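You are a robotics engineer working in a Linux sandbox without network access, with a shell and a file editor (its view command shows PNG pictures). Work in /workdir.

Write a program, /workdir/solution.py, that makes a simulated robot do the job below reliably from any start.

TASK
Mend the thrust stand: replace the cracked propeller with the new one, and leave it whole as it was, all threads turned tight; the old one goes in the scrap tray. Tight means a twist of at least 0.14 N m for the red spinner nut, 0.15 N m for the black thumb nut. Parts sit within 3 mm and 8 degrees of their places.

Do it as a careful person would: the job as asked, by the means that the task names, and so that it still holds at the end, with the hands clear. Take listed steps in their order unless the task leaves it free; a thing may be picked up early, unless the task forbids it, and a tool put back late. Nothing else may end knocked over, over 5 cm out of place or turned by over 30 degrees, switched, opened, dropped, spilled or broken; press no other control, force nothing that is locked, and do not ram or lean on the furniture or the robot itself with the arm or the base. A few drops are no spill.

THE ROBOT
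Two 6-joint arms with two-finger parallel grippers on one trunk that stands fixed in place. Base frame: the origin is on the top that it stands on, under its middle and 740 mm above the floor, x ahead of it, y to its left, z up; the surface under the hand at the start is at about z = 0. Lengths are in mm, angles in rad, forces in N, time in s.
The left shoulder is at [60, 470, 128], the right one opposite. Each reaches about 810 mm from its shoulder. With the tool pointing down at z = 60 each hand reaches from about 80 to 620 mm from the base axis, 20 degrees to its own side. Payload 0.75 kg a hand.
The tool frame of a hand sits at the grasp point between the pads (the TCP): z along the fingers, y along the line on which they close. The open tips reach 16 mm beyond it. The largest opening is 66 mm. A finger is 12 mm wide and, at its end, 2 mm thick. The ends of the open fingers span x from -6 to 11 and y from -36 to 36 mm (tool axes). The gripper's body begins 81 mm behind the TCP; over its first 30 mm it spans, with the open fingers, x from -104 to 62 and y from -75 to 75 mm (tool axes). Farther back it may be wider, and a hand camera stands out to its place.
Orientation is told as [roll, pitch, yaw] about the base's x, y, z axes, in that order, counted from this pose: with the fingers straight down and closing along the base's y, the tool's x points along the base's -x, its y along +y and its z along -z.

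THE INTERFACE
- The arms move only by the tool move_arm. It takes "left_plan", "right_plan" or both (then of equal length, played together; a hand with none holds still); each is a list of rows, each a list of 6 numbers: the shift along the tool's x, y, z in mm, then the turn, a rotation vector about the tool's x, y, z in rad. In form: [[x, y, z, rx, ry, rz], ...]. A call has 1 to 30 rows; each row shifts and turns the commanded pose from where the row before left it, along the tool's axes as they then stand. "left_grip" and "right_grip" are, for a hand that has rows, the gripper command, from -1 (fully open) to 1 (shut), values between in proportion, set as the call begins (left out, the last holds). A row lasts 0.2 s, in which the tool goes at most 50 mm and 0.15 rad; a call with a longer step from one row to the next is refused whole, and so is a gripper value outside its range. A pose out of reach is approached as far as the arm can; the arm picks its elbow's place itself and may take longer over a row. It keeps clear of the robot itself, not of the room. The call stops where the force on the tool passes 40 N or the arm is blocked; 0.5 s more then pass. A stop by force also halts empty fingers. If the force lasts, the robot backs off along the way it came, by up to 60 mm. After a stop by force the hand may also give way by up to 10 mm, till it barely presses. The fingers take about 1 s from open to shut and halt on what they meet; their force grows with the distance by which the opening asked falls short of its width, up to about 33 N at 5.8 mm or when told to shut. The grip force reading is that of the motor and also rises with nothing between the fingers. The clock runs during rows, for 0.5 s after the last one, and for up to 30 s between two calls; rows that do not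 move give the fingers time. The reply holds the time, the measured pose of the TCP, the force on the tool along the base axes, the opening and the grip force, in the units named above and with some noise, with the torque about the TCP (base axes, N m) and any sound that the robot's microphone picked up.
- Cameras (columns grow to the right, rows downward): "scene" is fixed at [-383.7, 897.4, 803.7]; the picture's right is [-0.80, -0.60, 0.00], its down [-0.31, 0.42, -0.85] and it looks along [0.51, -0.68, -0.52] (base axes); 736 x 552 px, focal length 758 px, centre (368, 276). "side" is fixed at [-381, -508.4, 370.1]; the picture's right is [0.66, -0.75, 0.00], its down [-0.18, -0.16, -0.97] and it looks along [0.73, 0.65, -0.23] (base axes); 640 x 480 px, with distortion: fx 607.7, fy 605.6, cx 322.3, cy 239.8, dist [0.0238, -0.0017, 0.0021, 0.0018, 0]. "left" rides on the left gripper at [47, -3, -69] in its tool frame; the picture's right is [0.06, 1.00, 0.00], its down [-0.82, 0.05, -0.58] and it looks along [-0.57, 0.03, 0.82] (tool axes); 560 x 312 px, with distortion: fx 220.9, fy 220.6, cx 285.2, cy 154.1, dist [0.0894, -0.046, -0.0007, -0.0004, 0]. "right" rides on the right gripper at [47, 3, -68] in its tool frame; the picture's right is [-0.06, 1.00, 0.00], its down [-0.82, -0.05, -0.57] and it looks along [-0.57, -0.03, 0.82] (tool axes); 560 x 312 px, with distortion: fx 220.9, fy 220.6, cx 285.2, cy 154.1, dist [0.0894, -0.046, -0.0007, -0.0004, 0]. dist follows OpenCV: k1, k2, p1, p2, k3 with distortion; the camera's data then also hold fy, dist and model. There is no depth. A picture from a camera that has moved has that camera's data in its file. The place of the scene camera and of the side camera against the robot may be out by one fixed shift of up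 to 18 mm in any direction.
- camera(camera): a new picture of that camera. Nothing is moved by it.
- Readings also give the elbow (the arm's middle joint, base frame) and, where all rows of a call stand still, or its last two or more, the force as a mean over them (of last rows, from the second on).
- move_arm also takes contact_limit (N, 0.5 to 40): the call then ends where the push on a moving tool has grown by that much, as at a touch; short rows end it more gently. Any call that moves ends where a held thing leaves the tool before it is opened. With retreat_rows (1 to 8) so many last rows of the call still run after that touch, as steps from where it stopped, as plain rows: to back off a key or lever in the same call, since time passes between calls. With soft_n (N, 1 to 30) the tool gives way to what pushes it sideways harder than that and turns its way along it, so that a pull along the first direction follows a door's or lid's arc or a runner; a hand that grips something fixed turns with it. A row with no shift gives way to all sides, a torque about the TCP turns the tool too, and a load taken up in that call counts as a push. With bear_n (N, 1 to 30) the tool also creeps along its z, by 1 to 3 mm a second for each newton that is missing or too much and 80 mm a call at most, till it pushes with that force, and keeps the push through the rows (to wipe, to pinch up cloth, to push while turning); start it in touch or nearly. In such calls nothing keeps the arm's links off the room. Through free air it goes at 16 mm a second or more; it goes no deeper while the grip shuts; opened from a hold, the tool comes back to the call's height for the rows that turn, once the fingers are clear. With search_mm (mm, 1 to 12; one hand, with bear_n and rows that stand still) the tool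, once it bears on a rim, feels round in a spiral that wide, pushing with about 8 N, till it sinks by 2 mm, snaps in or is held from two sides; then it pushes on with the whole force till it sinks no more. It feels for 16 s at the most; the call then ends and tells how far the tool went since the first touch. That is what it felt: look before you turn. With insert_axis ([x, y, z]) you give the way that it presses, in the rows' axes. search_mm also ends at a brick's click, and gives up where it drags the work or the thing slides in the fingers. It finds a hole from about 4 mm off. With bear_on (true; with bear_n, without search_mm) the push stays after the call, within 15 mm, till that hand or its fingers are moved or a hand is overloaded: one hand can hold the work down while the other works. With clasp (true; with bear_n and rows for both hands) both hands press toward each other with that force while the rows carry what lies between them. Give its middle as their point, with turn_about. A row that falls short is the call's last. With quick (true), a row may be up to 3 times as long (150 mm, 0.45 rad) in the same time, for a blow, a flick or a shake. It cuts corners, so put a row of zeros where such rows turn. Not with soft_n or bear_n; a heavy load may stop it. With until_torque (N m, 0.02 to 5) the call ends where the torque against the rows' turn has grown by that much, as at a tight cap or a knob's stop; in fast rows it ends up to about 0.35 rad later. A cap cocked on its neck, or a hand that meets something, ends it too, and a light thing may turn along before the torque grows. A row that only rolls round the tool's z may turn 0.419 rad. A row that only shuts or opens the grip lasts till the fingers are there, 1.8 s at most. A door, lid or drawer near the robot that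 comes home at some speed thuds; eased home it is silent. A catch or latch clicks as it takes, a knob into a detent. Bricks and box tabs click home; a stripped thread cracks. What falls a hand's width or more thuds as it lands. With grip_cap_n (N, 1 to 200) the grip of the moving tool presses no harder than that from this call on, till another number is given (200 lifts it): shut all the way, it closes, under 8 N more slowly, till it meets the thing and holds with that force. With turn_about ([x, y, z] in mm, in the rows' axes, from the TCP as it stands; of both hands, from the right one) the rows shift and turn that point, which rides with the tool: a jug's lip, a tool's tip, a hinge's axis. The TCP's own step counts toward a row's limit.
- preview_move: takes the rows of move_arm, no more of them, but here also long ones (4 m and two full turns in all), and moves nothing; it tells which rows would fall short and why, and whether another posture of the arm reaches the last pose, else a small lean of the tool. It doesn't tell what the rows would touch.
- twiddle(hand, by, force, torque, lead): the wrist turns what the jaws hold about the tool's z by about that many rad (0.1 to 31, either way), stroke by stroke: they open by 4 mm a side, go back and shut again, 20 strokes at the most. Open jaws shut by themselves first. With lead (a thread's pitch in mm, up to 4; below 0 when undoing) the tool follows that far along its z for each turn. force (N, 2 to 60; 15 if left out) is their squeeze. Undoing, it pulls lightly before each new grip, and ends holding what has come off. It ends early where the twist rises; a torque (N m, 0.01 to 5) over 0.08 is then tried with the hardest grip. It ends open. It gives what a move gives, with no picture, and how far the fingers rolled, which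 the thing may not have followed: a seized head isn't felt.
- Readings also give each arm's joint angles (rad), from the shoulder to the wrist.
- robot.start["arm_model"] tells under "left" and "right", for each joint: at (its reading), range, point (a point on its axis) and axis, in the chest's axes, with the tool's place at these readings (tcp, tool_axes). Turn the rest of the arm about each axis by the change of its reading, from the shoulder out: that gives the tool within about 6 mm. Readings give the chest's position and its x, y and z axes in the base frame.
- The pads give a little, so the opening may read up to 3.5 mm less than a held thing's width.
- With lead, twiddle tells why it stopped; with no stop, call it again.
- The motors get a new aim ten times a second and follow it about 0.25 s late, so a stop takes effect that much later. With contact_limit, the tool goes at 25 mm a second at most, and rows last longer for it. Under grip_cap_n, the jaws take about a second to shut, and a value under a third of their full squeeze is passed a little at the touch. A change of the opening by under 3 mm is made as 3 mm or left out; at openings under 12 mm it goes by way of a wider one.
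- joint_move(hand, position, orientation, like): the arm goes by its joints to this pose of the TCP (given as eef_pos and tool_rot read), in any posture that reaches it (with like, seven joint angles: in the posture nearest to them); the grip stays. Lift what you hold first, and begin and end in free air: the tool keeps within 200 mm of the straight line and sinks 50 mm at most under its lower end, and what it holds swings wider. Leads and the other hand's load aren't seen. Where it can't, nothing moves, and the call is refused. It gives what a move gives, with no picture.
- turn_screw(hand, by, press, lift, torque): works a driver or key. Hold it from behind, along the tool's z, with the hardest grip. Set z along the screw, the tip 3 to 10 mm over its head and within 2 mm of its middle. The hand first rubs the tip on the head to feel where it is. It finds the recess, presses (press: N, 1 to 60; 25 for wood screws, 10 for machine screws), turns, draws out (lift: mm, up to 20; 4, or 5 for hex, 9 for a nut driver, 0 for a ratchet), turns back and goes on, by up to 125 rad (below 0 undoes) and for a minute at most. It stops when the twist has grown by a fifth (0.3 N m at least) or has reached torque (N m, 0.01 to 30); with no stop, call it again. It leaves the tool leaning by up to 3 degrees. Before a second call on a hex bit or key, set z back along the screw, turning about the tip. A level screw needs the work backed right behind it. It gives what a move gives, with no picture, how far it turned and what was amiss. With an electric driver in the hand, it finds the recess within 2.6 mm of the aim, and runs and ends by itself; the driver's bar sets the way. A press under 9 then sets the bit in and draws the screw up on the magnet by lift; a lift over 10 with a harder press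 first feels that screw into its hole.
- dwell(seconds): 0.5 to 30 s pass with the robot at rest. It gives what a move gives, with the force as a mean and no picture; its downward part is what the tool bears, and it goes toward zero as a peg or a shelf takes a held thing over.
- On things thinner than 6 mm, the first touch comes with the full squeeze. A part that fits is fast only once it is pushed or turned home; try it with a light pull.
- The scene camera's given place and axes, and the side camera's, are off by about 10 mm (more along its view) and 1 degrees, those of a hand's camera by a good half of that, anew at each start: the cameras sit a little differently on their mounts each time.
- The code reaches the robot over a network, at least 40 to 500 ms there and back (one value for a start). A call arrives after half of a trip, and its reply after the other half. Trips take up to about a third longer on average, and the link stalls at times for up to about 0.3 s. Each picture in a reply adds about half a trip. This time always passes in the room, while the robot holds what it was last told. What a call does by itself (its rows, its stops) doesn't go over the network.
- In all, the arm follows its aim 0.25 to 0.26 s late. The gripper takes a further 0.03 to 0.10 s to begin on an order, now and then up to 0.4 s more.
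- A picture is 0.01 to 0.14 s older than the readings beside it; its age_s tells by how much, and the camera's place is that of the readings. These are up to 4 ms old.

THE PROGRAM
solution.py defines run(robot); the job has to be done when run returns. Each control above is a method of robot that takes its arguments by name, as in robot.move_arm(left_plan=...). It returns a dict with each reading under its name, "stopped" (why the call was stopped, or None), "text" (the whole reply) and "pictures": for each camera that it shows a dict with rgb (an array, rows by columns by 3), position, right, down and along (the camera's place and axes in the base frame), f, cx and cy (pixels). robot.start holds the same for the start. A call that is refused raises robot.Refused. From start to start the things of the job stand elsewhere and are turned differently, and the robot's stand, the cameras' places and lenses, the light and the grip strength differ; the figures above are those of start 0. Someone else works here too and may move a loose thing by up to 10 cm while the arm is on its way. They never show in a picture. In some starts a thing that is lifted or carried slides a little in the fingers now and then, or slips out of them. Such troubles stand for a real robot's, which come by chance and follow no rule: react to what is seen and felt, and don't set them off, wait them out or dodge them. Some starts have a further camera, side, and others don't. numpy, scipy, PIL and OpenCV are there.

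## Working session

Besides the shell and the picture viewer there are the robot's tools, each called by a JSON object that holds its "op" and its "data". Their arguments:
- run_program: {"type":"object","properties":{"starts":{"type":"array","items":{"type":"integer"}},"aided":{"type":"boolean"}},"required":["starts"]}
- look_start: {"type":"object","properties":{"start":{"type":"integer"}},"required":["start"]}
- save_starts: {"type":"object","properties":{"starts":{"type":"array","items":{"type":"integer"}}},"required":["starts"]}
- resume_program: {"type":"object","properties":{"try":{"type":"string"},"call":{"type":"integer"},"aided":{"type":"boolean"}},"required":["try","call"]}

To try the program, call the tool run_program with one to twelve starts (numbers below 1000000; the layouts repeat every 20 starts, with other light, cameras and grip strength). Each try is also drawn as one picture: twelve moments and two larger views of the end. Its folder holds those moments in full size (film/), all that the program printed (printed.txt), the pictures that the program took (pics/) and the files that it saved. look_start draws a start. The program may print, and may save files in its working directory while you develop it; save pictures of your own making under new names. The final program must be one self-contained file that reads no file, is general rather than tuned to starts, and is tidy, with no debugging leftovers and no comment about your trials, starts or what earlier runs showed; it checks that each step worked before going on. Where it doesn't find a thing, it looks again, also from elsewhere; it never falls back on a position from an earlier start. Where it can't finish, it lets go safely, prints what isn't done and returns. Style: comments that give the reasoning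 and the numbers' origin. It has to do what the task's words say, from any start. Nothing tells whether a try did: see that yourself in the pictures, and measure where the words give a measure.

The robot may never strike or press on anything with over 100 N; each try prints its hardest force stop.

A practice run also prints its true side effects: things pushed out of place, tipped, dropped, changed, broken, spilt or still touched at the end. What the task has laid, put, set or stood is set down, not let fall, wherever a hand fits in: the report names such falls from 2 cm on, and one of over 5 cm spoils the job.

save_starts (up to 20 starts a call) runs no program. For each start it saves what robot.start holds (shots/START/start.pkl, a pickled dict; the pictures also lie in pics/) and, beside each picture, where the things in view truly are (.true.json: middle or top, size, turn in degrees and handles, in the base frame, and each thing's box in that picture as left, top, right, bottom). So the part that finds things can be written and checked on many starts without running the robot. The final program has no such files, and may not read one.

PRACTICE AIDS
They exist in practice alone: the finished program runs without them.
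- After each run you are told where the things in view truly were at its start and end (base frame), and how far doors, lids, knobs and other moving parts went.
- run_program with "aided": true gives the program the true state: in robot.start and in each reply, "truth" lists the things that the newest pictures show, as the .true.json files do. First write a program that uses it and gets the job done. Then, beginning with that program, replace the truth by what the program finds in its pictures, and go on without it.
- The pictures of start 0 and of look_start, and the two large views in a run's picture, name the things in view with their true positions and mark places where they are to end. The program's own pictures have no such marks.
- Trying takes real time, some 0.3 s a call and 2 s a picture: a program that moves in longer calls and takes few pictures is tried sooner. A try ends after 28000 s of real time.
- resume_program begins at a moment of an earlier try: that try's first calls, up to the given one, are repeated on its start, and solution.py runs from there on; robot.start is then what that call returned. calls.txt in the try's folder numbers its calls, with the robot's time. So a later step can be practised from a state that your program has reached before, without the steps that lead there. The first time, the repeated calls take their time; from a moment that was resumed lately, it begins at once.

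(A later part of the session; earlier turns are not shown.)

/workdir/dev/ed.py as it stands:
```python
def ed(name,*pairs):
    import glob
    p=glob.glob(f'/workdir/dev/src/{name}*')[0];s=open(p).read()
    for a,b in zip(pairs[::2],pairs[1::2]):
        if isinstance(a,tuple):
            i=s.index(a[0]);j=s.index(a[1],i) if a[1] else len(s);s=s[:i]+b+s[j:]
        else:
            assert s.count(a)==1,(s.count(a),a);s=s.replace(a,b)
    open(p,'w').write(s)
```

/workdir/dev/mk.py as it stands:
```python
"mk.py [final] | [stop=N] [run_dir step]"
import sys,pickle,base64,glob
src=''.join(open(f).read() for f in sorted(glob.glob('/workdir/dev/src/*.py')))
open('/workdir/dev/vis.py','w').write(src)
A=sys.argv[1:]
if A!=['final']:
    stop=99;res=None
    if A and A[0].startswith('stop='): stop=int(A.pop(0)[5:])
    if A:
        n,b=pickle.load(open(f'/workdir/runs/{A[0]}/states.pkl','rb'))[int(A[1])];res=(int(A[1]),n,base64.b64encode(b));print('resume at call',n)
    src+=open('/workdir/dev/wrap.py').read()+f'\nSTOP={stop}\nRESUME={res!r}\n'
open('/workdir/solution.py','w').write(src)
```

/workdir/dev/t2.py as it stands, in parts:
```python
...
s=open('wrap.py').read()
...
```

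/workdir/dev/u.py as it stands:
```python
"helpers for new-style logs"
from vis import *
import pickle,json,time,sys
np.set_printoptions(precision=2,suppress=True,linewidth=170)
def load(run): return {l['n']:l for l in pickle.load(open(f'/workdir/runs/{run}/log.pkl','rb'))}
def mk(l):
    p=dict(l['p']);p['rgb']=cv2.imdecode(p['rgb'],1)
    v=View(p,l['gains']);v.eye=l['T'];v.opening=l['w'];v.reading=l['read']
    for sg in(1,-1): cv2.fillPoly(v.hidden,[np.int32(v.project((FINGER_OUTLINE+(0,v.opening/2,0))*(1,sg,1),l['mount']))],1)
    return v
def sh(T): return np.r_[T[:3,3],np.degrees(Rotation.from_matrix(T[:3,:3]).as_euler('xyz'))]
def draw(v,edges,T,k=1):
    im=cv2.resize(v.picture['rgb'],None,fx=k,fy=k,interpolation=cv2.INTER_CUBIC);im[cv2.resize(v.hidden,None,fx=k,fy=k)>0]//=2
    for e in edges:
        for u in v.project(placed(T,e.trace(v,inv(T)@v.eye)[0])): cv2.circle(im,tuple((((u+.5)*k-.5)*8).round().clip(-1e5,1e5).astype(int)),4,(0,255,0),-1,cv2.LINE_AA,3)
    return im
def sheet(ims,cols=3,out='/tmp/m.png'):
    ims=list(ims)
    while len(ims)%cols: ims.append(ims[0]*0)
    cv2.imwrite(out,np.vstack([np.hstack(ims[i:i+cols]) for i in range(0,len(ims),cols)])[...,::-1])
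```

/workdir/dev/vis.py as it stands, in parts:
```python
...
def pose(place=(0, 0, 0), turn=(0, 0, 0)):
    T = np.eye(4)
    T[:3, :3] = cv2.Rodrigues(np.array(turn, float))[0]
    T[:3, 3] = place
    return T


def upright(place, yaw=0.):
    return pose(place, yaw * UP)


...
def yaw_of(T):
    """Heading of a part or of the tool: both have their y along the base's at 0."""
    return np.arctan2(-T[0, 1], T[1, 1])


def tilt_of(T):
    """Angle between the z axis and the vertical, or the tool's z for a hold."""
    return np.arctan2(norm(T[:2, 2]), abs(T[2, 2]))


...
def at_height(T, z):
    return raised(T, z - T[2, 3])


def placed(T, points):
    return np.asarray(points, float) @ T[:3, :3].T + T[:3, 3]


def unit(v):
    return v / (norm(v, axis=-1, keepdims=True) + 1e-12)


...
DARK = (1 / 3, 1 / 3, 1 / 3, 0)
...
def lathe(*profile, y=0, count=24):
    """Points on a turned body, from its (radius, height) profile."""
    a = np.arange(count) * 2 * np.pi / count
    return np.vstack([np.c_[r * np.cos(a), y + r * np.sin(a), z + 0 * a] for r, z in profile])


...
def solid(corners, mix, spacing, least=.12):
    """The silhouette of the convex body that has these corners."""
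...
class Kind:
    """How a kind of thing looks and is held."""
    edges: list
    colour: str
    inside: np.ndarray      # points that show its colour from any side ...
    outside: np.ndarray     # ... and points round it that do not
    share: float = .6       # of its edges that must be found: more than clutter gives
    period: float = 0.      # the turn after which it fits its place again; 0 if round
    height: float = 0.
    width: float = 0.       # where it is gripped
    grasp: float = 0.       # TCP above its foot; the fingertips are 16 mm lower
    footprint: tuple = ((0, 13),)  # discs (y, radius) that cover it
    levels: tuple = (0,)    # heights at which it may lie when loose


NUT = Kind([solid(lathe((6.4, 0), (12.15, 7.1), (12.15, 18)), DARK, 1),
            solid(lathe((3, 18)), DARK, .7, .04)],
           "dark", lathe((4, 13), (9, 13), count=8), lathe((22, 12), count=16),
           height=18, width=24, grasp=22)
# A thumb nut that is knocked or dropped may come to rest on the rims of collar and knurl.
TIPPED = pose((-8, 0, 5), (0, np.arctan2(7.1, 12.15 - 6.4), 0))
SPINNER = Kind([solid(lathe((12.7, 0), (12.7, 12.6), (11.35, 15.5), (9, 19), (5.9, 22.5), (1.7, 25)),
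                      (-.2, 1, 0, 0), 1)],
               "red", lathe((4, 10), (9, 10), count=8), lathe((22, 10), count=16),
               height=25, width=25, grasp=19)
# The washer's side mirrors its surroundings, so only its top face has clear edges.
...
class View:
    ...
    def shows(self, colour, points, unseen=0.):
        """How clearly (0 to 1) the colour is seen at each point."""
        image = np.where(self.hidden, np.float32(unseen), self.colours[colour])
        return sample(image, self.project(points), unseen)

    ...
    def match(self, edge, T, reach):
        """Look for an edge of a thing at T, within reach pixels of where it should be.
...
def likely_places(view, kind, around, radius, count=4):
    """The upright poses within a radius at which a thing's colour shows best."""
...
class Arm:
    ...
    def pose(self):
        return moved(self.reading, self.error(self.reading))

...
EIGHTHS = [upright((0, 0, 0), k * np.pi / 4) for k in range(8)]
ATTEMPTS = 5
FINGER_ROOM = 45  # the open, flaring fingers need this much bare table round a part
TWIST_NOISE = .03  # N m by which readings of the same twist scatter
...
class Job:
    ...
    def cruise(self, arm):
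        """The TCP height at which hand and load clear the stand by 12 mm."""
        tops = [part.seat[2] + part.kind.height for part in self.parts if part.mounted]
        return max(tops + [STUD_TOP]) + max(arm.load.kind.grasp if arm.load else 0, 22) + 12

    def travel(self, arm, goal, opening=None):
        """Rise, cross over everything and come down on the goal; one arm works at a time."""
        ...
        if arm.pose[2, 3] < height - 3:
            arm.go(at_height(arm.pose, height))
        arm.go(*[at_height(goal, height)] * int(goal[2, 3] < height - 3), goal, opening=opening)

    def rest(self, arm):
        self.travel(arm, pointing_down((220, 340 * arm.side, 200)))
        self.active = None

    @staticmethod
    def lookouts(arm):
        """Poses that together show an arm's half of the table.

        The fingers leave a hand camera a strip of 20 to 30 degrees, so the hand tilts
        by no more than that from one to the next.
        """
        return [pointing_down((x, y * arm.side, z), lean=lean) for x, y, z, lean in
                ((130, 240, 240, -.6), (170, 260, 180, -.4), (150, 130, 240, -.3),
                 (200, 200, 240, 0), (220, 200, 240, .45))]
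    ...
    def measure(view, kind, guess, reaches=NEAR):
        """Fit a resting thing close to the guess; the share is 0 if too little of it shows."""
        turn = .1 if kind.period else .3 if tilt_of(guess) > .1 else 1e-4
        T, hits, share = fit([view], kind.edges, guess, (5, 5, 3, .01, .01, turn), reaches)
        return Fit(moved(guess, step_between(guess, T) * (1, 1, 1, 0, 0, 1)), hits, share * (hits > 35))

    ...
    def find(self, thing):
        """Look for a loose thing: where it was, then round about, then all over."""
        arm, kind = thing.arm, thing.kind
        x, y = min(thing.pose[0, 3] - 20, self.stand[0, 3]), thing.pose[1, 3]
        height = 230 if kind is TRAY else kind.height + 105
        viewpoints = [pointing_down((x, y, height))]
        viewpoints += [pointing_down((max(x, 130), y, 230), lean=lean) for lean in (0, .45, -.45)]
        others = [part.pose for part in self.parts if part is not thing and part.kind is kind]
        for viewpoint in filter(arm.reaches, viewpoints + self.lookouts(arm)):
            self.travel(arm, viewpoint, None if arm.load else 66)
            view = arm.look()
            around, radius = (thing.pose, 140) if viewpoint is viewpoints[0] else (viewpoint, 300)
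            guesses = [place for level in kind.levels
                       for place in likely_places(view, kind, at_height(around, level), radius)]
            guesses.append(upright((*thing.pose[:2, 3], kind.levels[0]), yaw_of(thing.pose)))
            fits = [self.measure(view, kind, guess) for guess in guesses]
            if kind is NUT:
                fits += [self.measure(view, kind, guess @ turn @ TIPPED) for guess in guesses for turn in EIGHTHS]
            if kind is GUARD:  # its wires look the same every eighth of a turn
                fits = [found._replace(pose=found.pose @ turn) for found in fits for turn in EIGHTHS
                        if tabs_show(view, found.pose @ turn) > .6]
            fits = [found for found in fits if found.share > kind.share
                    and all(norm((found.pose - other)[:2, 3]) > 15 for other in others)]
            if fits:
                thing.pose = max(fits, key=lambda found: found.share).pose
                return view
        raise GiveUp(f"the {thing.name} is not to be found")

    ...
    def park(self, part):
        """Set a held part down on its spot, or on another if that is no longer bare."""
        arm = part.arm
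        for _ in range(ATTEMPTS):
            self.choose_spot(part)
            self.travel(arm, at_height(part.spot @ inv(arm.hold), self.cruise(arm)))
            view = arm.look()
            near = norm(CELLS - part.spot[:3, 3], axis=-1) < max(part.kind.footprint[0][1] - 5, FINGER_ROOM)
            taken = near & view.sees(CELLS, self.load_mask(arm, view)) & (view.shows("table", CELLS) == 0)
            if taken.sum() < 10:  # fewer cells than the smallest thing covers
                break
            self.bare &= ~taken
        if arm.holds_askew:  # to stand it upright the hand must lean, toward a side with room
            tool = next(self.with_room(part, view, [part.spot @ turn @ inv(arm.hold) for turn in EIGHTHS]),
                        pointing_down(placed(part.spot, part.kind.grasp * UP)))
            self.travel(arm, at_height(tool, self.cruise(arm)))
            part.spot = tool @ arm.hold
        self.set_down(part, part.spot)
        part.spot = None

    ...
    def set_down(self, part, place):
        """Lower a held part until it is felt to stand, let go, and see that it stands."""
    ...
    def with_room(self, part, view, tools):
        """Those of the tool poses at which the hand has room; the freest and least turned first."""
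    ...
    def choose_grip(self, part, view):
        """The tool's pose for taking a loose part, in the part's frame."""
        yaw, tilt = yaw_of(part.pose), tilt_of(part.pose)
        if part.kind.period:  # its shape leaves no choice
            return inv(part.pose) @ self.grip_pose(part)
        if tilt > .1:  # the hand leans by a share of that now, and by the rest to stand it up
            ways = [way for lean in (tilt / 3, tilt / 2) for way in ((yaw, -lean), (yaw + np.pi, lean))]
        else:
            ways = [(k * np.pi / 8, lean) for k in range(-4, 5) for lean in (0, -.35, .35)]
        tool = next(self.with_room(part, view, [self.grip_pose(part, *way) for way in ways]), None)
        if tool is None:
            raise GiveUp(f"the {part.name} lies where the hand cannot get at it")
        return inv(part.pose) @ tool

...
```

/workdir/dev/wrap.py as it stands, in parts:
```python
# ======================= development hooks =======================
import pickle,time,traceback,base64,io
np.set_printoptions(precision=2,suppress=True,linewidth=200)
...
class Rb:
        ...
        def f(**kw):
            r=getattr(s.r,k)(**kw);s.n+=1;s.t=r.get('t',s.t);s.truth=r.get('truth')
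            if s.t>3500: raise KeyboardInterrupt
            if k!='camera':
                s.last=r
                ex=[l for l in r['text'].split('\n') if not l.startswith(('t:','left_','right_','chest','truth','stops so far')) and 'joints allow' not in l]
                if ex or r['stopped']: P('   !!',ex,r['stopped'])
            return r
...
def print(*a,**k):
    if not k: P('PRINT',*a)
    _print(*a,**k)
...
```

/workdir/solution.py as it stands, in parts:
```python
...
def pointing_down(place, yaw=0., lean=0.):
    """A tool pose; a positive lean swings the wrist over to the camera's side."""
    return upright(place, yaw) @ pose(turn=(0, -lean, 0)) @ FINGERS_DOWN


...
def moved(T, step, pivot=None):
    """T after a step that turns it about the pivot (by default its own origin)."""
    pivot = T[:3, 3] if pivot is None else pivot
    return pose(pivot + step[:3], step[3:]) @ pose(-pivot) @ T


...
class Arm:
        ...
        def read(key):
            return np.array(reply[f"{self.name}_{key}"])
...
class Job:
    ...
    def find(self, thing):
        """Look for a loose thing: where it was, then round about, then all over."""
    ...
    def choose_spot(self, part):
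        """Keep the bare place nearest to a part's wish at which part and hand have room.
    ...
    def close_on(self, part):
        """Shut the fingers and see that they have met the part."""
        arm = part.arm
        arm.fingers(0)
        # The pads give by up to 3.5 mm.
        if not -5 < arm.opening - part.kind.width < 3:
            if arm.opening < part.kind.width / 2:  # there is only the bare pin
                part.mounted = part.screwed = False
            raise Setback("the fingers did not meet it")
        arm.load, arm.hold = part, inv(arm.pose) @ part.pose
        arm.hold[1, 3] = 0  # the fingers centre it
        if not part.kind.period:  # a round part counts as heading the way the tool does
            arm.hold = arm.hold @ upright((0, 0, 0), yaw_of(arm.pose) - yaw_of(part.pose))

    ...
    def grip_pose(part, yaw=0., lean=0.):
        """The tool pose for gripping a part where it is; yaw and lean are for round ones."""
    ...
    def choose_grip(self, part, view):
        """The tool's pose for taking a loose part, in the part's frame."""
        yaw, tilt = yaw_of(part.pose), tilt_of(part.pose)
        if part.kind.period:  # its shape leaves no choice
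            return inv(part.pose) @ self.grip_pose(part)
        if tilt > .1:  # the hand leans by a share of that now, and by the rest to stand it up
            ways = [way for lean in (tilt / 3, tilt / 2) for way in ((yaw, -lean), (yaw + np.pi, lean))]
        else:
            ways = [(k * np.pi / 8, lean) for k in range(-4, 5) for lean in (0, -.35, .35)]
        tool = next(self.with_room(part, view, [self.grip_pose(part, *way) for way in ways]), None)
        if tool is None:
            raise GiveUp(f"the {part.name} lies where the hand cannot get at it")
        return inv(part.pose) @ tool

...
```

View /tmp/m.png

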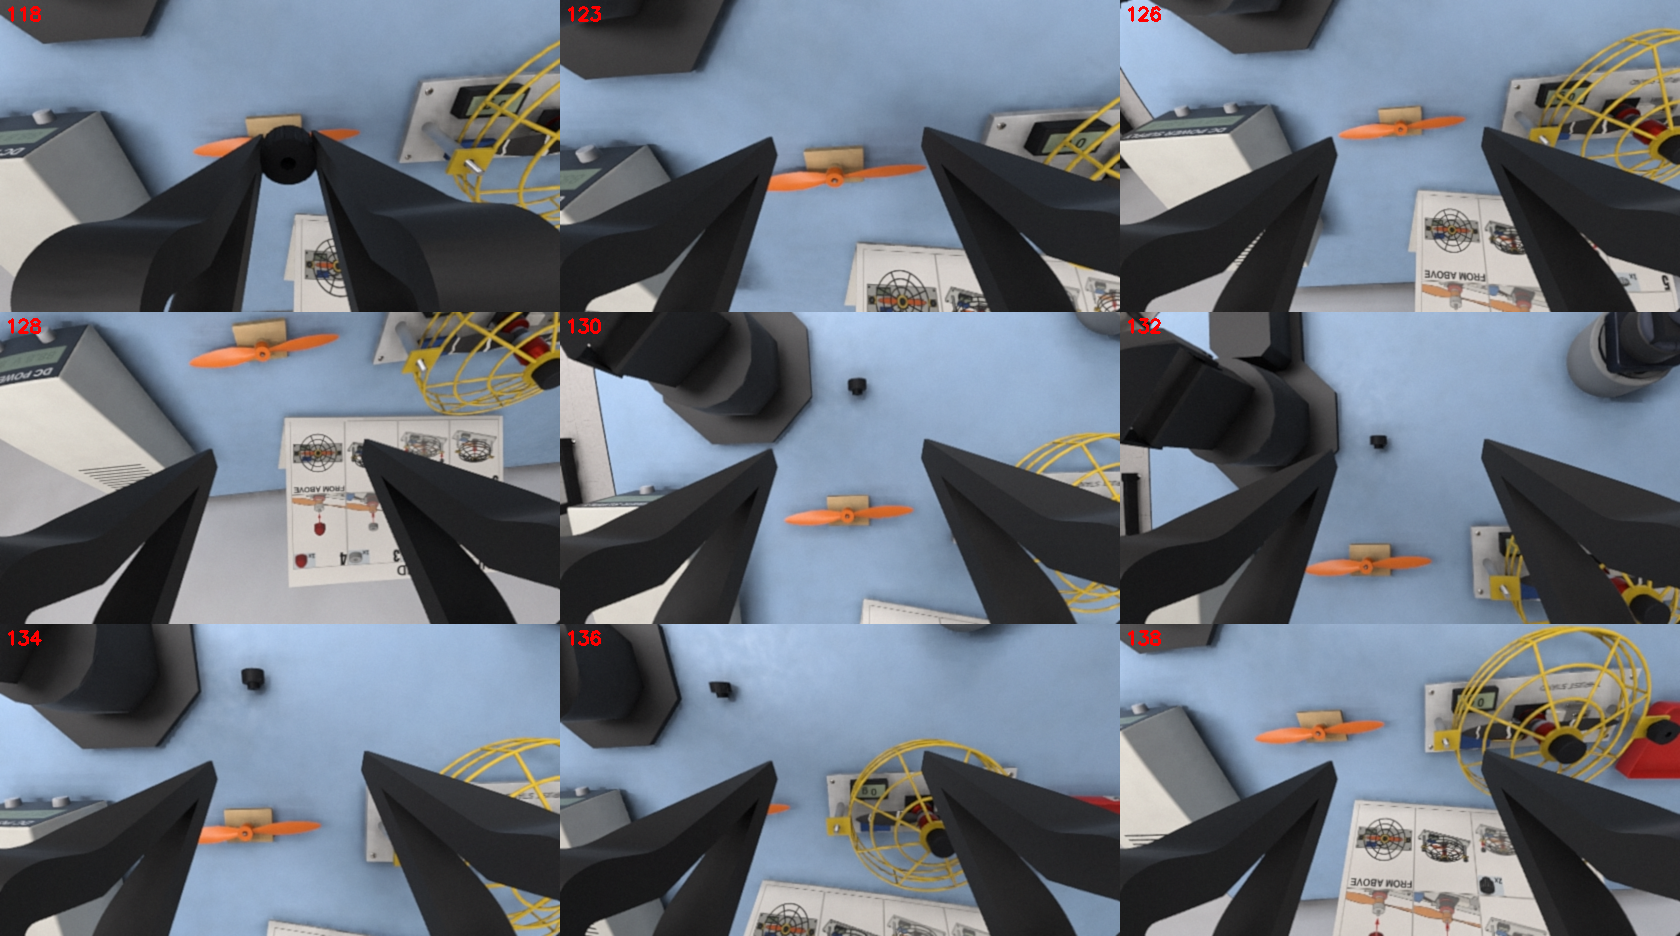

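```bash
cd /workdir/dev; export OMP_NUM_THREADS=1 OPENBLAS_NUM_THREADS=1; python - <<'EOF'
from ed import ed
ed('b_',
'''    levels: tuple = (0,)    # heights at which it may lie when loose

''','''    levels: tuple = (0,)    # heights at which it may lie when loose
    toppled: tuple = ()     # the poses in which it may come to rest after a knock or a fall


ON_ITS_SIDE = pose((-10, 0, 12), (0, np.pi / 2, 0))
ON_TWO_RIMS = pose((-8, 0, 5), (0, np.arctan2(7.1, 12.15 - 6.4), 0))  # a thumb nut's collar and knurl''',
'''           height=18, width=24, grasp=22)
''','''           height=18, width=24, grasp=22, toppled=(ON_TWO_RIMS, ON_ITS_SIDE))
''',
('# A thumb nut that is knocked','SPINNER = Kind('),'',
'height=25, width=25, grasp=19)','height=25, width=25, grasp=19, toppled=(ON_ITS_SIDE,))')
ed('e_',
'''            if kind is NUT:
                fits += [self.measure(view, kind, guess @ turn @ TIPPED) for guess in guesses for turn in EIGHTHS]
''','''            # Among so many poses one may fit any clutter, so these are tried on bare table only.
            fits += [self.measure(view, kind, guess @ turn @ toppled) for toppled in kind.toppled
                     for guess in guesses if view.shows("table", placed(guess, kind.outside)).mean() > .6
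                     for turn in EIGHTHS]
''',
('        if arm.holds_askew:  # to stand it upright','        self.set_down(part, part.spot)'),
'''        if arm.holds_askew:
            part.spot = self.most_upright(part, view)
            self.travel(arm, at_height(part.spot @ inv(arm.hold), self.cruise(arm)))
''',
'''    @staticmethod
    def load_mask(''','''    def most_upright(self, part, view):
        """The pose on its spot in which a part held askew is as upright as the hand has room for.

        From a tilt that is left it rocks onto its foot, or else gets another turn.
        """
        hold = part.arm.hold
        lean = np.arctan2(-hold[0, 2], -hold[2, 2])

        def tools(most):
            tilt = pose(turn=(0, lean - np.clip(lean, -most, most), 0))
            return [part.spot @ turn @ tilt @ inv(hold) for turn in EIGHTHS]

        return next(self.with_room(part, view, tools(MOST_LEAN)), tools(0)[0]) @ hold

    @staticmethod
    def load_mask(''',
'''        if tilt > .1:  # the hand leans by a share of that now, and by the rest to stand it up
            ways = [way for lean in (tilt / 3, tilt / 2) for way in ((yaw, -lean), (yaw + np.pi, lean))]
''','''        if tilt_of(part.pose) > .1:  # the hand leans its way now, and the other way to stand it up
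            yaw, least = yaw_of(part.pose), 0 if tilt_of(part.pose) > 1 else .1
            ways = [way for lean in (.3, .45) for way in ((yaw, -lean), (yaw + np.pi, lean))]
''',
'''        yaw, tilt = yaw_of(part.pose), tilt_of(part.pose)
''','',
'''ATTEMPTS = 5
''','''ATTEMPTS = 6
MOST_LEAN = .6    # rad at which the hand's body still clears the tray's rim
''')
ed('e_','''            yaw, least = yaw_of(part.pose), 0 if tilt_of(part.pose) > 1 else .1
            ways = [way for lean in (.3, .45) for way in ((yaw, -lean), (yaw + np.pi, lean))]
''','''            ways = [(yaw_of(part.pose) + yaw, lean)
                    for yaw, lean in ((0, -.15), (0, -.3), (0, -.45), (np.pi, .15), (np.pi, .3), (np.pi, .45))]
''')
EOF
python mk.py; python - <<'EOF'
from u import *
L=load('043_start169')
for n in [n for n in L if n>=123]:
    v=mk(L[n]);g=[x for x in likely_places(v,NUT,upright((200,-250,0)),300) if v.shows('table',placed(x,NUT.outside)).mean()>.6]
    print(n,len(g),*['%s %.2f %.0f |'%(sh(b.pose).round(),b.share,b.hits) for t in NUT.toppled if g for b in [max((Job.measure(v,NUT,x@k@t) for x in g for k in EIGHTHS),key=lambda f:f.share)]])
EOF
```

```text
123 0
126 0
128 0
130 2 [  97. -291.    5.    0.   51. -179.] 0.52 68 | [ 100. -292.   11. -178.   90.    0.] 0.64 81 |
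132 3 [  91. -283.    5.    0.   51. -138.] 0.50 66 | [  97. -289.   11. -180.   90.    0.] 0.69 87 |
134 1 [  87. -286.    5.    0.   51.  -91.] 0.47 61 | [  98. -295.   10. -178.   90.    0.] 0.65 82 |
136 1 [  90. -298.    5.    0.   51.  146.] 0.46 63 | [  95. -294.   12. -175.   90.    0.] 0.65 81 |
138 0
140 0<sys>:0: UserWarning: Gimbal lock detected. Setting third angle to zero since it is not possible to uniquely determine all angles.
```

```bash
cd /workdir/dev; export OMP_NUM_THREADS=1 OPENBLAS_NUM_THREADS=1; python - <<'EOF'
from ed import ed
ed('b_',
'''def trace_fingers(view, eye):''','''def from_above(edge):
    """An edge on a top face, which is not looked for unless that faces the camera."""
    def trace(view, eye):
        points, along = edge.trace(view, eye)
        shown = unit(eye[:3, 3] - points)[:, 2] > .35
        return points[shown], along[shown]
    return edge._replace(trace=trace)


def trace_fingers(view, eye):''',
'solid(lathe((3, 18)), DARK, .7, .04)]','from_above(solid(lathe((3, 18)), DARK, .7, .04))]')
EOF
python mk.py; python -W ignore - <<'EOF'
from u import *
import glob,re
def best(v,K,around,r):
    g0=likely_places(v,K,around,r)+[around];g=[x for x in g0 if v.shows('table',placed(x,K.outside)).mean()>.6]
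    return [max(Job.measure(v,K,x).share for x in g0)]+[max([0]+[Job.measure(v,K,x@k@t).share for x in g for k in EIGHTHS]) for t in K.toppled]
L=load('043_start169')
for n in [n for n in L if n>=123]: print(n,np.round(best(mk(L[n]),NUT,upright((200,-250,0)),300),2),end='; ')
print()
R={NUT:[],SPINNER:[]}
for d in sorted(glob.glob('/workdir/runs/039_*')+glob.glob('/workdir/runs/043_*')):
    run=d.split('/')[-1];L=load(run)
    for l in open(d+'/dbg.txt'):
        m=re.match(r'\[(\d+) \d+\] found (\w+ thumb|spinner) nut \[(.*)\]',l)
        if m:
            K=SPINNER if 'spinner' in l else NUT;p=[float(x) for x in m.group(3).split()];s=best(mk(L[int(m.group(1))]),K,upright((p[0],p[1],0)),140)
            R[K].append((round(s[0]-max(s[1:]),2),run[-3:],np.round(s,2).tolist()))
for K in R:
    print(len(R[K]));[print(*r) for r in sorted(R[K])[:9 if K is NUT else 4]]
EOF
```

```text
123 [0.36 0.   0.  ]; 126 [0.43 0.   0.  ]; 128 [0.34 0.   0.  ]; 130 [0.52 0.52 0.8 ]; 132 [0.41 0.5  0.8 ]; 134 [0.42 0.47 0.82]; 136 [0.44 0.46 0.72]; 138 [0.42 0.   0.  ]; 140 [0.57 0.   0.  ]; 
56
-0.34 163 [0.62, 0.96, 0.64]
-0.34 163 [0.62, 0.96, 0.65]
-0.32 163 [0.61, 0.93, 0.63]
-0.31 163 [0.62, 0.93, 0.64]
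-0.3 163 [0.65, 0.95, 0.63]
0.08 172 [0.95, 0.72, 0.87]
0.16 170 [0.97, 0.71, 0.82]
0.16 180 [0.71, 0.51, 0.55]
0.24 157 [0.97, 0.68, 0.73]
23
0.17 180 [0.74, 0.57]
0.23 158 [0.75, 0.52]
0.3 152 [0.81, 0.5]
0.31 168 [0.83, 0.52]
```

```bash
cd /workdir/dev; python - <<'EOF'
from ed import ed
ed('e_','''        arm = part.arm
        grip = self.choose_grip(part, self.find(part))
''','''        arm, before = part.arm, part.pose
        view = self.find(part)
        if norm((part.pose - before)[:2, 3]) > 30:  # how it lies shows best from right above
            view = self.find(part)
        grip = self.choose_grip(part, view)
''')
EOF
python mk.py 043_start169 0; cat >> ../solution.py <<'EOF'
RESUME=(0,121,RESUME[2]);PATCH='p=job.nuts[0];p.mounted=p.screwed=False;p.pose=upright((190,-303,0));job.active=job.right;job.right.command=job.right.reading;job.left.command=job.left.reading'
EOF
```

```text
resume at call 53
```

{"op": "resume_program", "data": {"try": "043_start169", "call": 121, "aided": true}}

```text
start 169: the program ran to its end; ended at 202 s after 20 calls; force stops 0; side effects: none; picture: runs/044_start169/film.png
truly, at the start (base frame, mm): new propeller middle [265.0, -325.0, 23.0], turned -86.0 degrees; propeller washer middle [265.0, -50.0, 65.0], turned -90.0 degrees; yellow wire guard middle [265.0, -50.0, 77.0], turned -90.0 degrees; red spinner nut middle [265.0, -50.0, 82.0], turned -90.0 degrees; black thumb nut middle [265.0, 62.0, 83.0], turned -90.0 degrees; black thumb nut middle [265.0, -162.0, 83.0], turned -90.0 degrees; cracked propeller middle [265.0, -50.0, 55.0], turned -90.0 degrees; scrap top [322.0, 232.0, 4.0], turned -94.0 degrees; scrap tray middle [322.0, 232.0, 14.0], turned -94.0 degrees; thrust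 stand leaflet middle [531.0, -115.0, 133.0], turned -99.0 degrees
truly, at the end (base frame, mm): new propeller middle [265.0, -325.0, 23.0], turned -86.0 degrees; propeller washer middle [265.0, -50.0, 65.0], turned -90.0 degrees; yellow wire guard middle [265.0, -50.0, 77.0], turned -90.0 degrees; red spinner nut middle [265.0, -50.0, 82.0], turned -90.0 degrees; black thumb nut middle [265.0, 62.0, 83.0], turned -90.0 degrees; black thumb nut middle [95.0, -306.0, 11.0], turned -91.0 degrees; cracked propeller middle [265.0, -50.0, 55.0], turned -90.0 degrees; scrap top [322.0, 232.0, 4.0], turned -94.0 degrees; scrap tray middle [322.0, 232.0, 14.0], turned -94.0 degrees; bench power supply middle [350.0, -570.0, 45.0], turned -90.0 degrees; thrust stand leaflet middle [531.0, -115.0, 133.0], turned -99.0 degrees
solution.py:1423: UserWarning: Gimbal lock detected. Setting third angle to zero since it is not possible to uniquely determine all angles.
  if after: after(r,*a,**k)
Stopped: the right thumb nut lies where the hand cannot get at it
Not done: take the right thumb nut off; take the left thumb nut off; take the guard off; take the spinner nut off; take the washer off; put the cracked propeller in the scrap tray; put the new propeller on; put the washer on; put the spinner nut on; put the guard on; put the left thumb nut on; put the right thumb nut on
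end 141 201.8 real 37
```

```bash
cd /workdir/runs/044_start169; grep -E "(GRIP|found|confirm|spot|PRINT) right thumb|!!.*(short|stop)|hold right" dbg.txt | head -24 | cut -c1-190
```

```text
[130 193] found right thumb nut [  99.4 -291.8   10.6 -178.2   90.     0. ] TRUE [95.0, -306.0] foot -5.0 yaw -91.0 tilt 90
[132 196] found right thumb nut [  92.9 -303.     9.9 -178.9   90.     0. ] TRUE [95.0, -306.0] foot -5.0 yaw -91.0 tilt 90
[133 196]    !! ["right hand would fall short: row 3 (row 3: the arm would meet the robot's body; short by 30.0 mm and 0.0 rad; no clear posture reaches the last pose from here; it does with
[134 196]    !! ["right hand would fall short: row 3 (row 3: the arm would meet the robot's body; short by 36.0 mm and 0.0 rad; no clear posture reaches the last pose from here; it does with
[135 196]    !! ["right hand would fall short: row 3 (row 3: the arm would meet the robot's body; short by 42.0 mm and 0.0 rad; no clear posture reaches the last pose from here; it does with
[136 196]    !! ["right hand would fall short: row 3 (row 3: the arm would meet the robot's body; short by 25.0 mm and 0.0 rad; no clear posture reaches the last pose from here; it does with
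[137 196]    !! ["right hand would fall short: row 3 (row 3: the arm would meet the robot's body; short by 34.0 mm and 0.0 rad; no clear posture reaches the last pose from here; it does with
[138 196]    !! ["right hand would fall short: row 3 (row 3: the arm would meet the robot's body; short by 39.0 mm and 0.0 rad; no clear posture reaches the last pose from here; it does with
```

```bash
cd /workdir/runs/044_start169; grep -E "!!.*(short|stop)" dbg.txt | sed 's/.*from here;//' | cut -c1-190
```

```text
 it does with the tool turned by [-0.262, 0.0, -0.035] rad about the base axes)"] None
 it does with the tool turned by [-0.244, 0.0, -0.087] rad about the base axes)"] None
 it does with the tool turned by [-0.227, 0.0, -0.122] rad about the base axes)"] None
 it does with the tool turned by [-0.175, -0.192, -0.035] rad about the base axes)"] None
 it does with the tool turned by [-0.244, 0.0, -0.087] rad about the base axes)"] None
 it does with the tool turned by [-0.227, 0.0, -0.122] rad about the base axes)"] None
```

```bash
cd /workdir/dev; python - <<'EOF'
from ed import ed
ed('e_',
('        if tilt_of(part.pose) > .1:  # the hand leans','        if tool is None:'),
'''        if tilt_of(part.pose) < .1:
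            tools = [self.grip_pose(part, k * np.pi / 8, lean) for k in range(-4, 5) for lean in (0, -.35, .35)]
        else:
            # The hand leans a toppled part's way now, and the other way to stand it up. It may
            # also swing about the part's axis, until the lower fingertip nears the table.
            tools = [moved(self.grip_pose(part, yaw_of(part.pose) + yaw, sense * lean),
                           np.r_[0, 0, 0, swing * part.pose[:3, 2]], part.pose[:3, 3])
                     for yaw, sense in ((0, -1), (np.pi, 1)) for lean in (.15, .3, .45) for swing in (0, -.28, .28)]
        tool = next(self.with_room(part, view, tools), None)
''',
'yaw_of(arm.pose) - yaw_of(part.pose))','yaw_of(inv(arm.hold)))')
s=open('wrap.py').read()
if 'filterwarnings' not in s: open('wrap.py','w').write(s.replace("import pickle,time","import warnings;warnings.filterwarnings('ignore','Gimbal')\nimport pickle,time"))
EOF
python mk.py 043_start169 0; cat >> ../solution.py <<'EOF'
RESUME=(0,121,RESUME[2]);PATCH='p=job.nuts[0];p.mounted=p.screwed=False;p.pose=upright((190,-303,0));job.active=job.right;job.right.command=job.right.reading;job.left.command=job.left.reading'
EOF
```

```text
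resume at call 53
```

{"op": "resume_program", "data": {"try": "043_start169", "call": 121, "aided": true}}

```text
start 169: the program ran to its end; ended at 225 s after 42 calls; force stops 0; side effects: none; picture: runs/045_start169/film.png
truly, at the start (base frame, mm): new propeller middle [265.0, -325.0, 23.0], turned -86.0 degrees; propeller washer middle [265.0, -50.0, 65.0], turned -90.0 degrees; yellow wire guard middle [265.0, -50.0, 77.0], turned -90.0 degrees; red spinner nut middle [265.0, -50.0, 82.0], turned -90.0 degrees; black thumb nut middle [265.0, 62.0, 83.0], turned -90.0 degrees; black thumb nut middle [265.0, -162.0, 83.0], turned -90.0 degrees; cracked propeller middle [265.0, -50.0, 55.0], turned -90.0 degrees; scrap top [322.0, 232.0, 4.0], turned -94.0 degrees; scrap tray middle [322.0, 232.0, 14.0], turned -94.0 degrees; thrust stand leaflet middle [531.0, -115.0, 133.0], turned -99.0 degrees
truly, at the end (base frame, mm): new propeller middle [265.0, -325.0, 23.0], turned -86.0 degrees; propeller washer middle [265.0, -50.0, 65.0], turned -90.0 degrees; yellow wire guard middle [265.0, -50.0, 77.0], turned -90.0 degrees; red spinner nut middle [265.0, -50.0, 82.0], turned -90.0 degrees; black thumb nut middle [265.0, 62.0, 83.0], turned -90.0 degrees; black thumb nut middle [172.0, -385.0, 11.0], turned 40.0 degrees; cracked propeller middle [265.0, -50.0, 55.0], turned -90.0 degrees; scrap top [322.0, 232.0, 4.0], turned -94.0 degrees; scrap tray middle [322.0, 232.0, 14.0], turned -94.0 degrees; bench power supply middle [350.0, -570.0, 45.0], turned -90.0 degrees; thrust stand leaflet middle [531.0, -115.0, 133.0], turned -99.0 degrees
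right thumb nut: it slipped out of the fingers
Stopped: the right thumb nut lies where the hand cannot get at it
Not done: take the right thumb nut off; take the left thumb nut off; take the guard off; take the spinner nut off; take the washer off; put the cracked propeller in the scrap tray; put the new propeller on; put the washer on; put the spinner nut on; put the guard on; put the left thumb nut on; put the right thumb nut on
end 163 225.0 real 89
```

```bash
cd /workdir/runs/045_start169; grep -E "(GRIP|found|confirm|spot|PRINT) right thumb|!!.*(stop)" dbg.txt | head -24 | cut -c1-150
```

```text
[130 193] found right thumb nut [  99.6 -291.9   10.7 -178.1   90.     0. ] TRUE [95.0, -306.0] foot -5.0 yaw -91.0 tilt 90
[132 196] found right thumb nut [  92.8 -303.2   10.1 -179.3   90.     0. ] TRUE [95.0, -306.0] foot -5.0 yaw -91.0 tilt 90
[135 196] GRIP right thumb nut [  79.7 -299.7   21.5  -16.2   -8.3    1.7] clear 39
[138 200]    confirm right thumb nut True TRUE [95.0, -306.0] foot -5.0 yaw -91.0 tilt 90
[140 201]    confirm right thumb nut True TRUE [95.0, -306.0] foot -5.0 yaw -91.0 tilt 90
[147 209] spot right thumb nut [ 190. -305.]
[149 213]    !! ['heard: thud', 'stopped in row 8 (right hand): the held thing left the tool; the commanded pose is now the measured one'] stopped in 
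[149 213] PRINT right thumb nut: it slipped out of the fingers
[151 215] found right thumb nut [ 155.1 -373.    12.4   46.2   90.     0. ] TRUE [172.0, -385.0] foot -5.0 yaw 40.0 tilt 90
[154 219] found right thumb nut [ 160.4 -371.6    9.2   50.5   90.     0. ] TRUE [172.0, -385.0] foot -5.0 yaw 40.0 tilt 90
```

```bash
cd /workdir/runs/045_start169; grep -v measure dbg.txt | awk '/^\[139/{c=1} c' | head -16 | cut -c1-200; cd /workdir/dev; export OMP_NUM_THREADS=1; python - <<'EOF'
from u import *
L=load('045_start169');ims=[]
for n in (140,147,154):
    im=mk(L[n]).picture['rgb'].copy();cv2.putText(im,str(n),(5,20),0,.6,(255,0,0),2);ims.append(im)
sheet(ims)
EOF
```

```text
[139 201]       go r [  78.8 -303.1   34.5  -16.2   -8.3    1.6] e [0.7 1.7 1.2] [0.3 0.  0.1] F [0.4, 0.0, 0.9] w 39.1 
[140 201]    confirm right thumb nut True TRUE [95.0, -306.0] foot -5.0 yaw -91.0 tilt 90
[141 203]       go r [  80.1 -303.1   27.   -16.2   -8.3    1.9] e [-0.3  0.5  0.5] [0.2 0.  0. ] F [-0.6, 0.6, 0.5] w 39.1 
[142 204]       go r [  80.1 -303.1   21.   -16.2   -8.3    1.9] e [-0.3 -0.1  0.3] [0.3 0.  0. ] F [-0.9, 0.5, 3.4] w 38.9 
[143 206]    closed right thumb nut 22.7 32.8 [-11.7   0.   13.4  -0.  -81.2  -0. ] TRUE [94.0, -306.0] foot -4.0 yaw -91.0 tilt 90
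[144 207]       go r [  79.6 -303.8   27.4  -16.2   -8.4    1.9] e [ 0.1 -0.9 -0.8] [-0.6  0.  -0. ] F [1.1, -0.6, -0.1] w 22.7 TRUE [94.0, -307.0] foot 2.0 yaw -91.0 tilt 90
[145 208]       go r [  79.6 -303.8   34.1  -16.2   -8.4    1.9] e [-0.2 -0.1  0.3] [0.1 0.1 0.1] F [-0.1, -0.4, -2.2] w 22.7 TRUE [94.0, -307.0] foot 9.0 yaw -91.0 tilt 90
[146 209]       go r [  79.6 -303.8   40.7  -16.2   -8.4    1.9] e [ 0.2 -1.2  0. ] [-0.3 -0.  -0. ] F [0.6, 0.8, -2.2] w 22.7 TRUE [95.0, -308.0] foot 16.0 yaw -91.0 tilt 90
[147 209]    hold right thumb nut [-11.6   0.   13.   -0.  -80.7  -0.2] hits 8 share 0.07 world [-163.4 -262.8   29.7  -88.2  -73.7   88.3] TRUE [95.0, -308.0] foot 16.0 yaw -91.0 tilt 90
[147 209] == park right thumb nut
[147 209] spot right thumb nut [ 190. -305.]
[148 211]       go r [  79.8 -305.   153.   -16.5   -8.4    2. ] e [-1.1 -1.9 -1.8] [ 0.1 -0.2 -0.1] F [0.3, 0.0, -1.9] w 22.7 TRUE [94.0, -312.0] foot 127.0 yaw -91.0 tilt 90
[149 213] PRINT right thumb nut: it slipped out of the fingers
[149 213] == pick_up right thumb nut
[150 215]       go r [ 114.6 -307.2  123.     0.     0.     0. ] e [1.1 0.6 0.2] [ 0.2 -0.1 -0.3] F [2.4, 1.0, 1.4] w 65.9 
[151 215] found right thumb nut [ 155.1 -373.    12.4   46.2   90.     0. ] TRUE [172.0, -385.0] foot -5.0 yaw 40.0 tilt 90
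```

View /tmp/m.png

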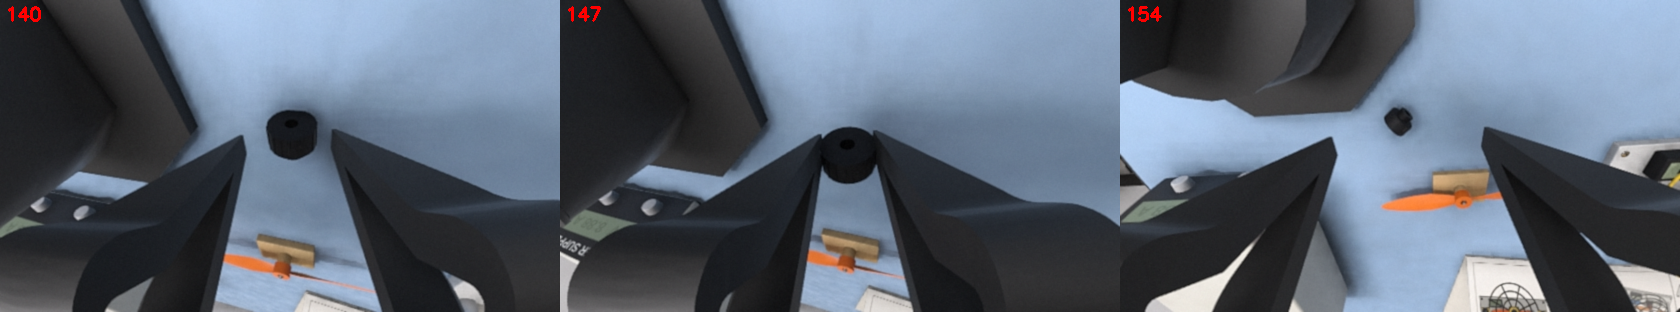

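```bash
cd /workdir/dev; python - <<'EOF'
from ed import ed
ed('e_','''            self.choose_spot(part)
            self.travel(arm, at_height(part.spot @ inv(arm.hold), self.cruise(arm)))
''','''            self.choose_spot(part)
            tool = pointing_down(part.spot[:3, 3]) if arm.holds_askew else part.spot @ inv(arm.hold)
            self.travel(arm, at_height(tool, self.cruise(arm)))
''')
EOF
python mk.py 043_start169 0; cat >> ../solution.py <<'EOF'
RESUME=(0,121,RESUME[2]);PATCH='p=job.nuts[0];p.mounted=p.screwed=False;p.pose=upright((190,-303,0));job.active=job.right;job.right.command=job.right.reading;job.left.command=job.left.reading'
EOF
```

```text
resume at call 53
```

{"op": "resume_program", "data": {"try": "043_start169", "call": 121, "aided": true}}

```text
start 169: the program ran to its end; ended at 1212 s after 730 calls; force stops 0; side effects: none; picture: runs/046_start169/film.png
truly, at the start (base frame, mm): new propeller middle [265.0, -325.0, 23.0], turned -86.0 degrees; propeller washer middle [265.0, -50.0, 65.0], turned -90.0 degrees; yellow wire guard middle [265.0, -50.0, 77.0], turned -90.0 degrees; red spinner nut middle [265.0, -50.0, 82.0], turned -90.0 degrees; black thumb nut middle [265.0, 62.0, 83.0], turned -90.0 degrees; black thumb nut middle [265.0, -162.0, 83.0], turned -90.0 degrees; cracked propeller middle [265.0, -50.0, 55.0], turned -90.0 degrees; scrap top [322.0, 232.0, 4.0], turned -94.0 degrees; scrap tray middle [322.0, 232.0, 14.0], turned -94.0 degrees; thrust stand leaflet middle [531.0, -115.0, 133.0], turned -99.0 degrees
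truly, at the end (base frame, mm): new propeller middle [265.0, -50.0, 55.0], turned -90.0 degrees; propeller washer middle [264.0, -50.0, 65.0], turned -90.0 degrees; yellow wire guard middle [264.0, -51.0, 77.0], turned -90.0 degrees; red spinner nut middle [265.0, -50.0, 82.0], turned -116.0 degrees; black thumb nut middle [265.0, 62.0, 83.0], turned -30.0 degrees; black thumb nut middle [265.0, -162.0, 83.0], turned 169.0 degrees; cracked propeller middle [321.0, 216.0, 9.0], turned -86.0 degrees; scrap top [322.0, 231.0, 4.0], turned -94.0 degrees; scrap tray middle [322.0, 231.0, 14.0], turned -94.0 degrees; bench power supply middle [350.0, -570.0, 45.0], turned -90.0 degrees; thrust stand leaflet middle [531.0, -115.0, 133.0], turned -99.0 degrees
right thumb nut: it sits askew in the fingers
The propeller is replaced and all three nuts are tight.
end 851 1212.2 real 2430
```

```bash
cd /workdir/runs/046_start169; grep -E "(GRIP|found|confirm|spot|PRINT) right thumb|!!.*(stop)" dbg.txt | sed -n '5,28p' | cut -c1-150
```

```text
[140 201]    confirm right thumb nut True TRUE [95.0, -306.0] foot -5.0 yaw -91.0 tilt 90
[147 209] spot right thumb nut [ 190. -305.]
[161 226]    confirm right thumb nut True TRUE [187.0, -305.0] foot -7.0 yaw -111.0 tilt 52
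[726 1033] found right thumb nut [ 187.5 -301.3    4.     0.    51.   173.7] TRUE [187.0, -305.0] foot -7.0 yaw -111.0 tilt 52
[727 1033] GRIP right thumb nut [ 176.9 -300.1   23.     0.    -8.6   -6.3] clear 30
[730 1037]    confirm right thumb nut True TRUE [187.0, -305.0] foot -7.0 yaw -111.0 tilt 52
[732 1038]    confirm right thumb nut True TRUE [187.0, -305.0] foot -7.0 yaw -111.0 tilt 52
[739 1046] PRINT right thumb nut: it sits askew in the fingers
[739 1046] spot right thumb nut [ 155. -195.]
[756 1067]    confirm right thumb nut True TRUE [156.0, -195.0] foot 0.0 yaw -155.0 tilt 0
[759 1072] found right thumb nut [ 147.5 -191.1   -0.4    0.     0.   -47.2] TRUE [156.0, -195.0] foot 0.0 yaw -155.0 tilt 0
[760 1072] GRIP right thumb nut [ 147.5 -191.1   21.6    0.     0.     0. ] clear 9
[763 1075]    confirm right thumb nut True TRUE [156.0, -195.0] foot 0.0 yaw -155.0 tilt 0
[765 1077]    confirm right thumb nut True TRUE [156.0, -195.0] foot 0.0 yaw -155.0 tilt 0
```

```bash
cd /workdir/runs/046_start169; grep "found scrap" ../043_start169/dbg.txt | cut -c1-90; awk '/== scrap/,/step 6/' dbg.txt | uniq | sed -E 's/ +/ /g; s/\] \[[^]]*\] F/] F/' | sed -n '3,24p' | cut -c1-165
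```

```text
[53 64] found scrap tray [318.4 226.6  -4.2   0.    0.   -3.7] 
[391 581] go l [318.5 231.7 172.1 0.5 -24.3 -93.3] e [-0.2 -2.2 1.3] F [1.6, -1.5, -0.3] w 16.6 TRUE [315.0, 226.0] foot 147.0 yaw -82.0 tilt 2
[392 581] measure [319.4 226.1 -4.1 -0. 0. -0.2] hits 4 share 0.03
[392 581] measure [330.7 217.8 0.7 -0.2 -0.1 -2.4] hits 75 share 0.48
[392 581] confirm scrap tray True TRUE [322.0, 232.0] foot 0.0 yaw -94.0 tilt 0
[393 583] go l [330.7 222.9 92.1 0.5 -24.3 -92. ] e [ 1.7 -1.9 2. ] F [0.2, -0.2, 0.1] w 16.6 TRUE [326.0, 215.0] foot 70.0 yaw -82.0 tilt 2
[394 583] measure [329.4 217.9 3.7 -0.5 0. -2.1] hits 68 share 0.68
[394 583] confirm scrap tray True TRUE [322.0, 232.0] foot 0.0 yaw -94.0 tilt 0
[395 585] go l [329.4 223. 57.8 0.5 -24.3 -91.7] e [ 0. -1.9 0.9] F [0.4, 0.1, 0.7] w 16.6 TRUE [322.0, 215.0] foot 36.0 yaw -82.0 tilt 2
[396 585] hold cracked propeller [ 3. 0. 19. -24.1 -1.2 -93.8] hits 23 share 0.12 world [ 68.7 264.8 39.9 -0.6 -0.1 2.9] TRUE [322.0, 215.0] foot 36.0 yaw -82.0 tilt
[397 587] go l [329.8 222.9 42.3 0.5 -24.1 -96.3] e [-1.2 -0.3 -0.7] F [-2.2, 0.7, -0.1] w 16.6 TRUE [320.0, 216.0] foot 19.0 yaw -87.0 tilt 2
[398 588] go l [329.8 222.9 34.3 0.5 -24.1 -96.3] e [-0.9 -0.9 -0.2] F [-0.3, -0.9, 0.8] w 16.6 TRUE [320.0, 216.0] foot 12.0 yaw -87.0 tilt 2
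[399 589] go l [329.8 222.9 30.3 0.5 -24.1 -96.3] e [-0.8 0.5 0.6] F [-0.5, -0.5, 0.6] w 16.6 TRUE [320.0, 217.0] foot 8.0 yaw -87.0 tilt 2
[400 590] go l [329.8 222.9 27.3 0.5 -24.1 -96.3] e [-0.7 0.7 -0.4] F [-1.3, 0.2, 0.3] w 16.6 TRUE [320.0, 217.0] foot 4.0 yaw -87.0 tilt 2
[401 591] go l [329.8 222.9 24.8 0.5 -24.1 -96.3] e [ 0.9 -0.4 1.1] F [0.6, 0.6, 1.8] w 16.6 TRUE [322.0, 216.0] foot 4.0 yaw -87.0 tilt 2
[402 592] go l [329.8 222.9 22.3 0.5 -24.1 -96.3] e [ 1.1 -1.3 3.6] F [-1.4, 2.8, 8.1] w 16.4 TRUE [322.0, 215.0] foot 4.0 yaw -87.0 tilt 2
[403 593] go l [330.8 221.6 26.8 0.9 -24.6 -96.3] e [-0.8 0.7 -0.2] F [0.0, -0.3, -2.0] w 16.6 TRUE [321.0, 216.0] foot 5.0 yaw -86.0 tilt 2
[405 596] go l [330.1 221.8 62.1 0.6 -24.6 -95.9] e [-1.4 1.2 -0.5] F [0.4, -0.2, -2.1] w 33.6 
[406 596] measure [329.7 218.4 8.4 -0.3 -0. 5.7] hits 125 share 0.55
[406 596] confirm cracked propeller True TRUE [321.0, 216.0] foot 4.0 yaw -86.0 tilt 0
[406 596] ######## step 6 new propeller
```

```bash
cd /workdir/runs; python - <<'EOF'
import re,glob,numpy as np
E={140:(-3,-11),141:(-1,-2),142:(5,-2),143:(-6,-5),144:(3,-3),145:(1,-5),146:(-3,-9),147:(1,-8),148:(3,-2),149:(-1,-10),151:(-1,0),152:(0,-6),153:(1,-4),154:(3,2),155:(0,-2),156:(1,4),157:(2,-3),158:(3,4),159:(0,-1),160:(-2,-12),161:(0,-2),162:(4,-4),164:(4,-1),165:(-1,-6),166:(-3,-8),167:(-1,-5),168:(2,0),170:(4,-4),171:(-1,-6),172:(2,0),173:(2,-2),180:(0,-9),183:(-6,-5)}
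A=[]
for s,e in E.items():
    L=open(glob.glob(f'0[34][379]_start{s}/dbg.txt')[0]).read().split('\n');num=lambda l:np.array(re.findall(r'\[([^\]]*)\]',l)[1].split(),float)
    f=num([l for l in L if 'found scrap' in l][-1]);i=max(k for k,l in enumerate(L) if 'confirm scrap' in l);c=num(max(L[i-2:i],key=lambda l:float(l.split()[-1])))
    a=np.radians(f[5]);u=np.array([-np.sin(a),np.cos(a)]);u*=np.sign(u[1]);A.append((e@u,(e+f[:2]-c[:2])@u))
A=np.array(A);print(A.mean(0).round(1),A.std(0).round(1),abs(A).max(0).round(1))
EOF
```

```text
[-3.8 -2.8] [4.2 4.5] [11.6 14.2]
```

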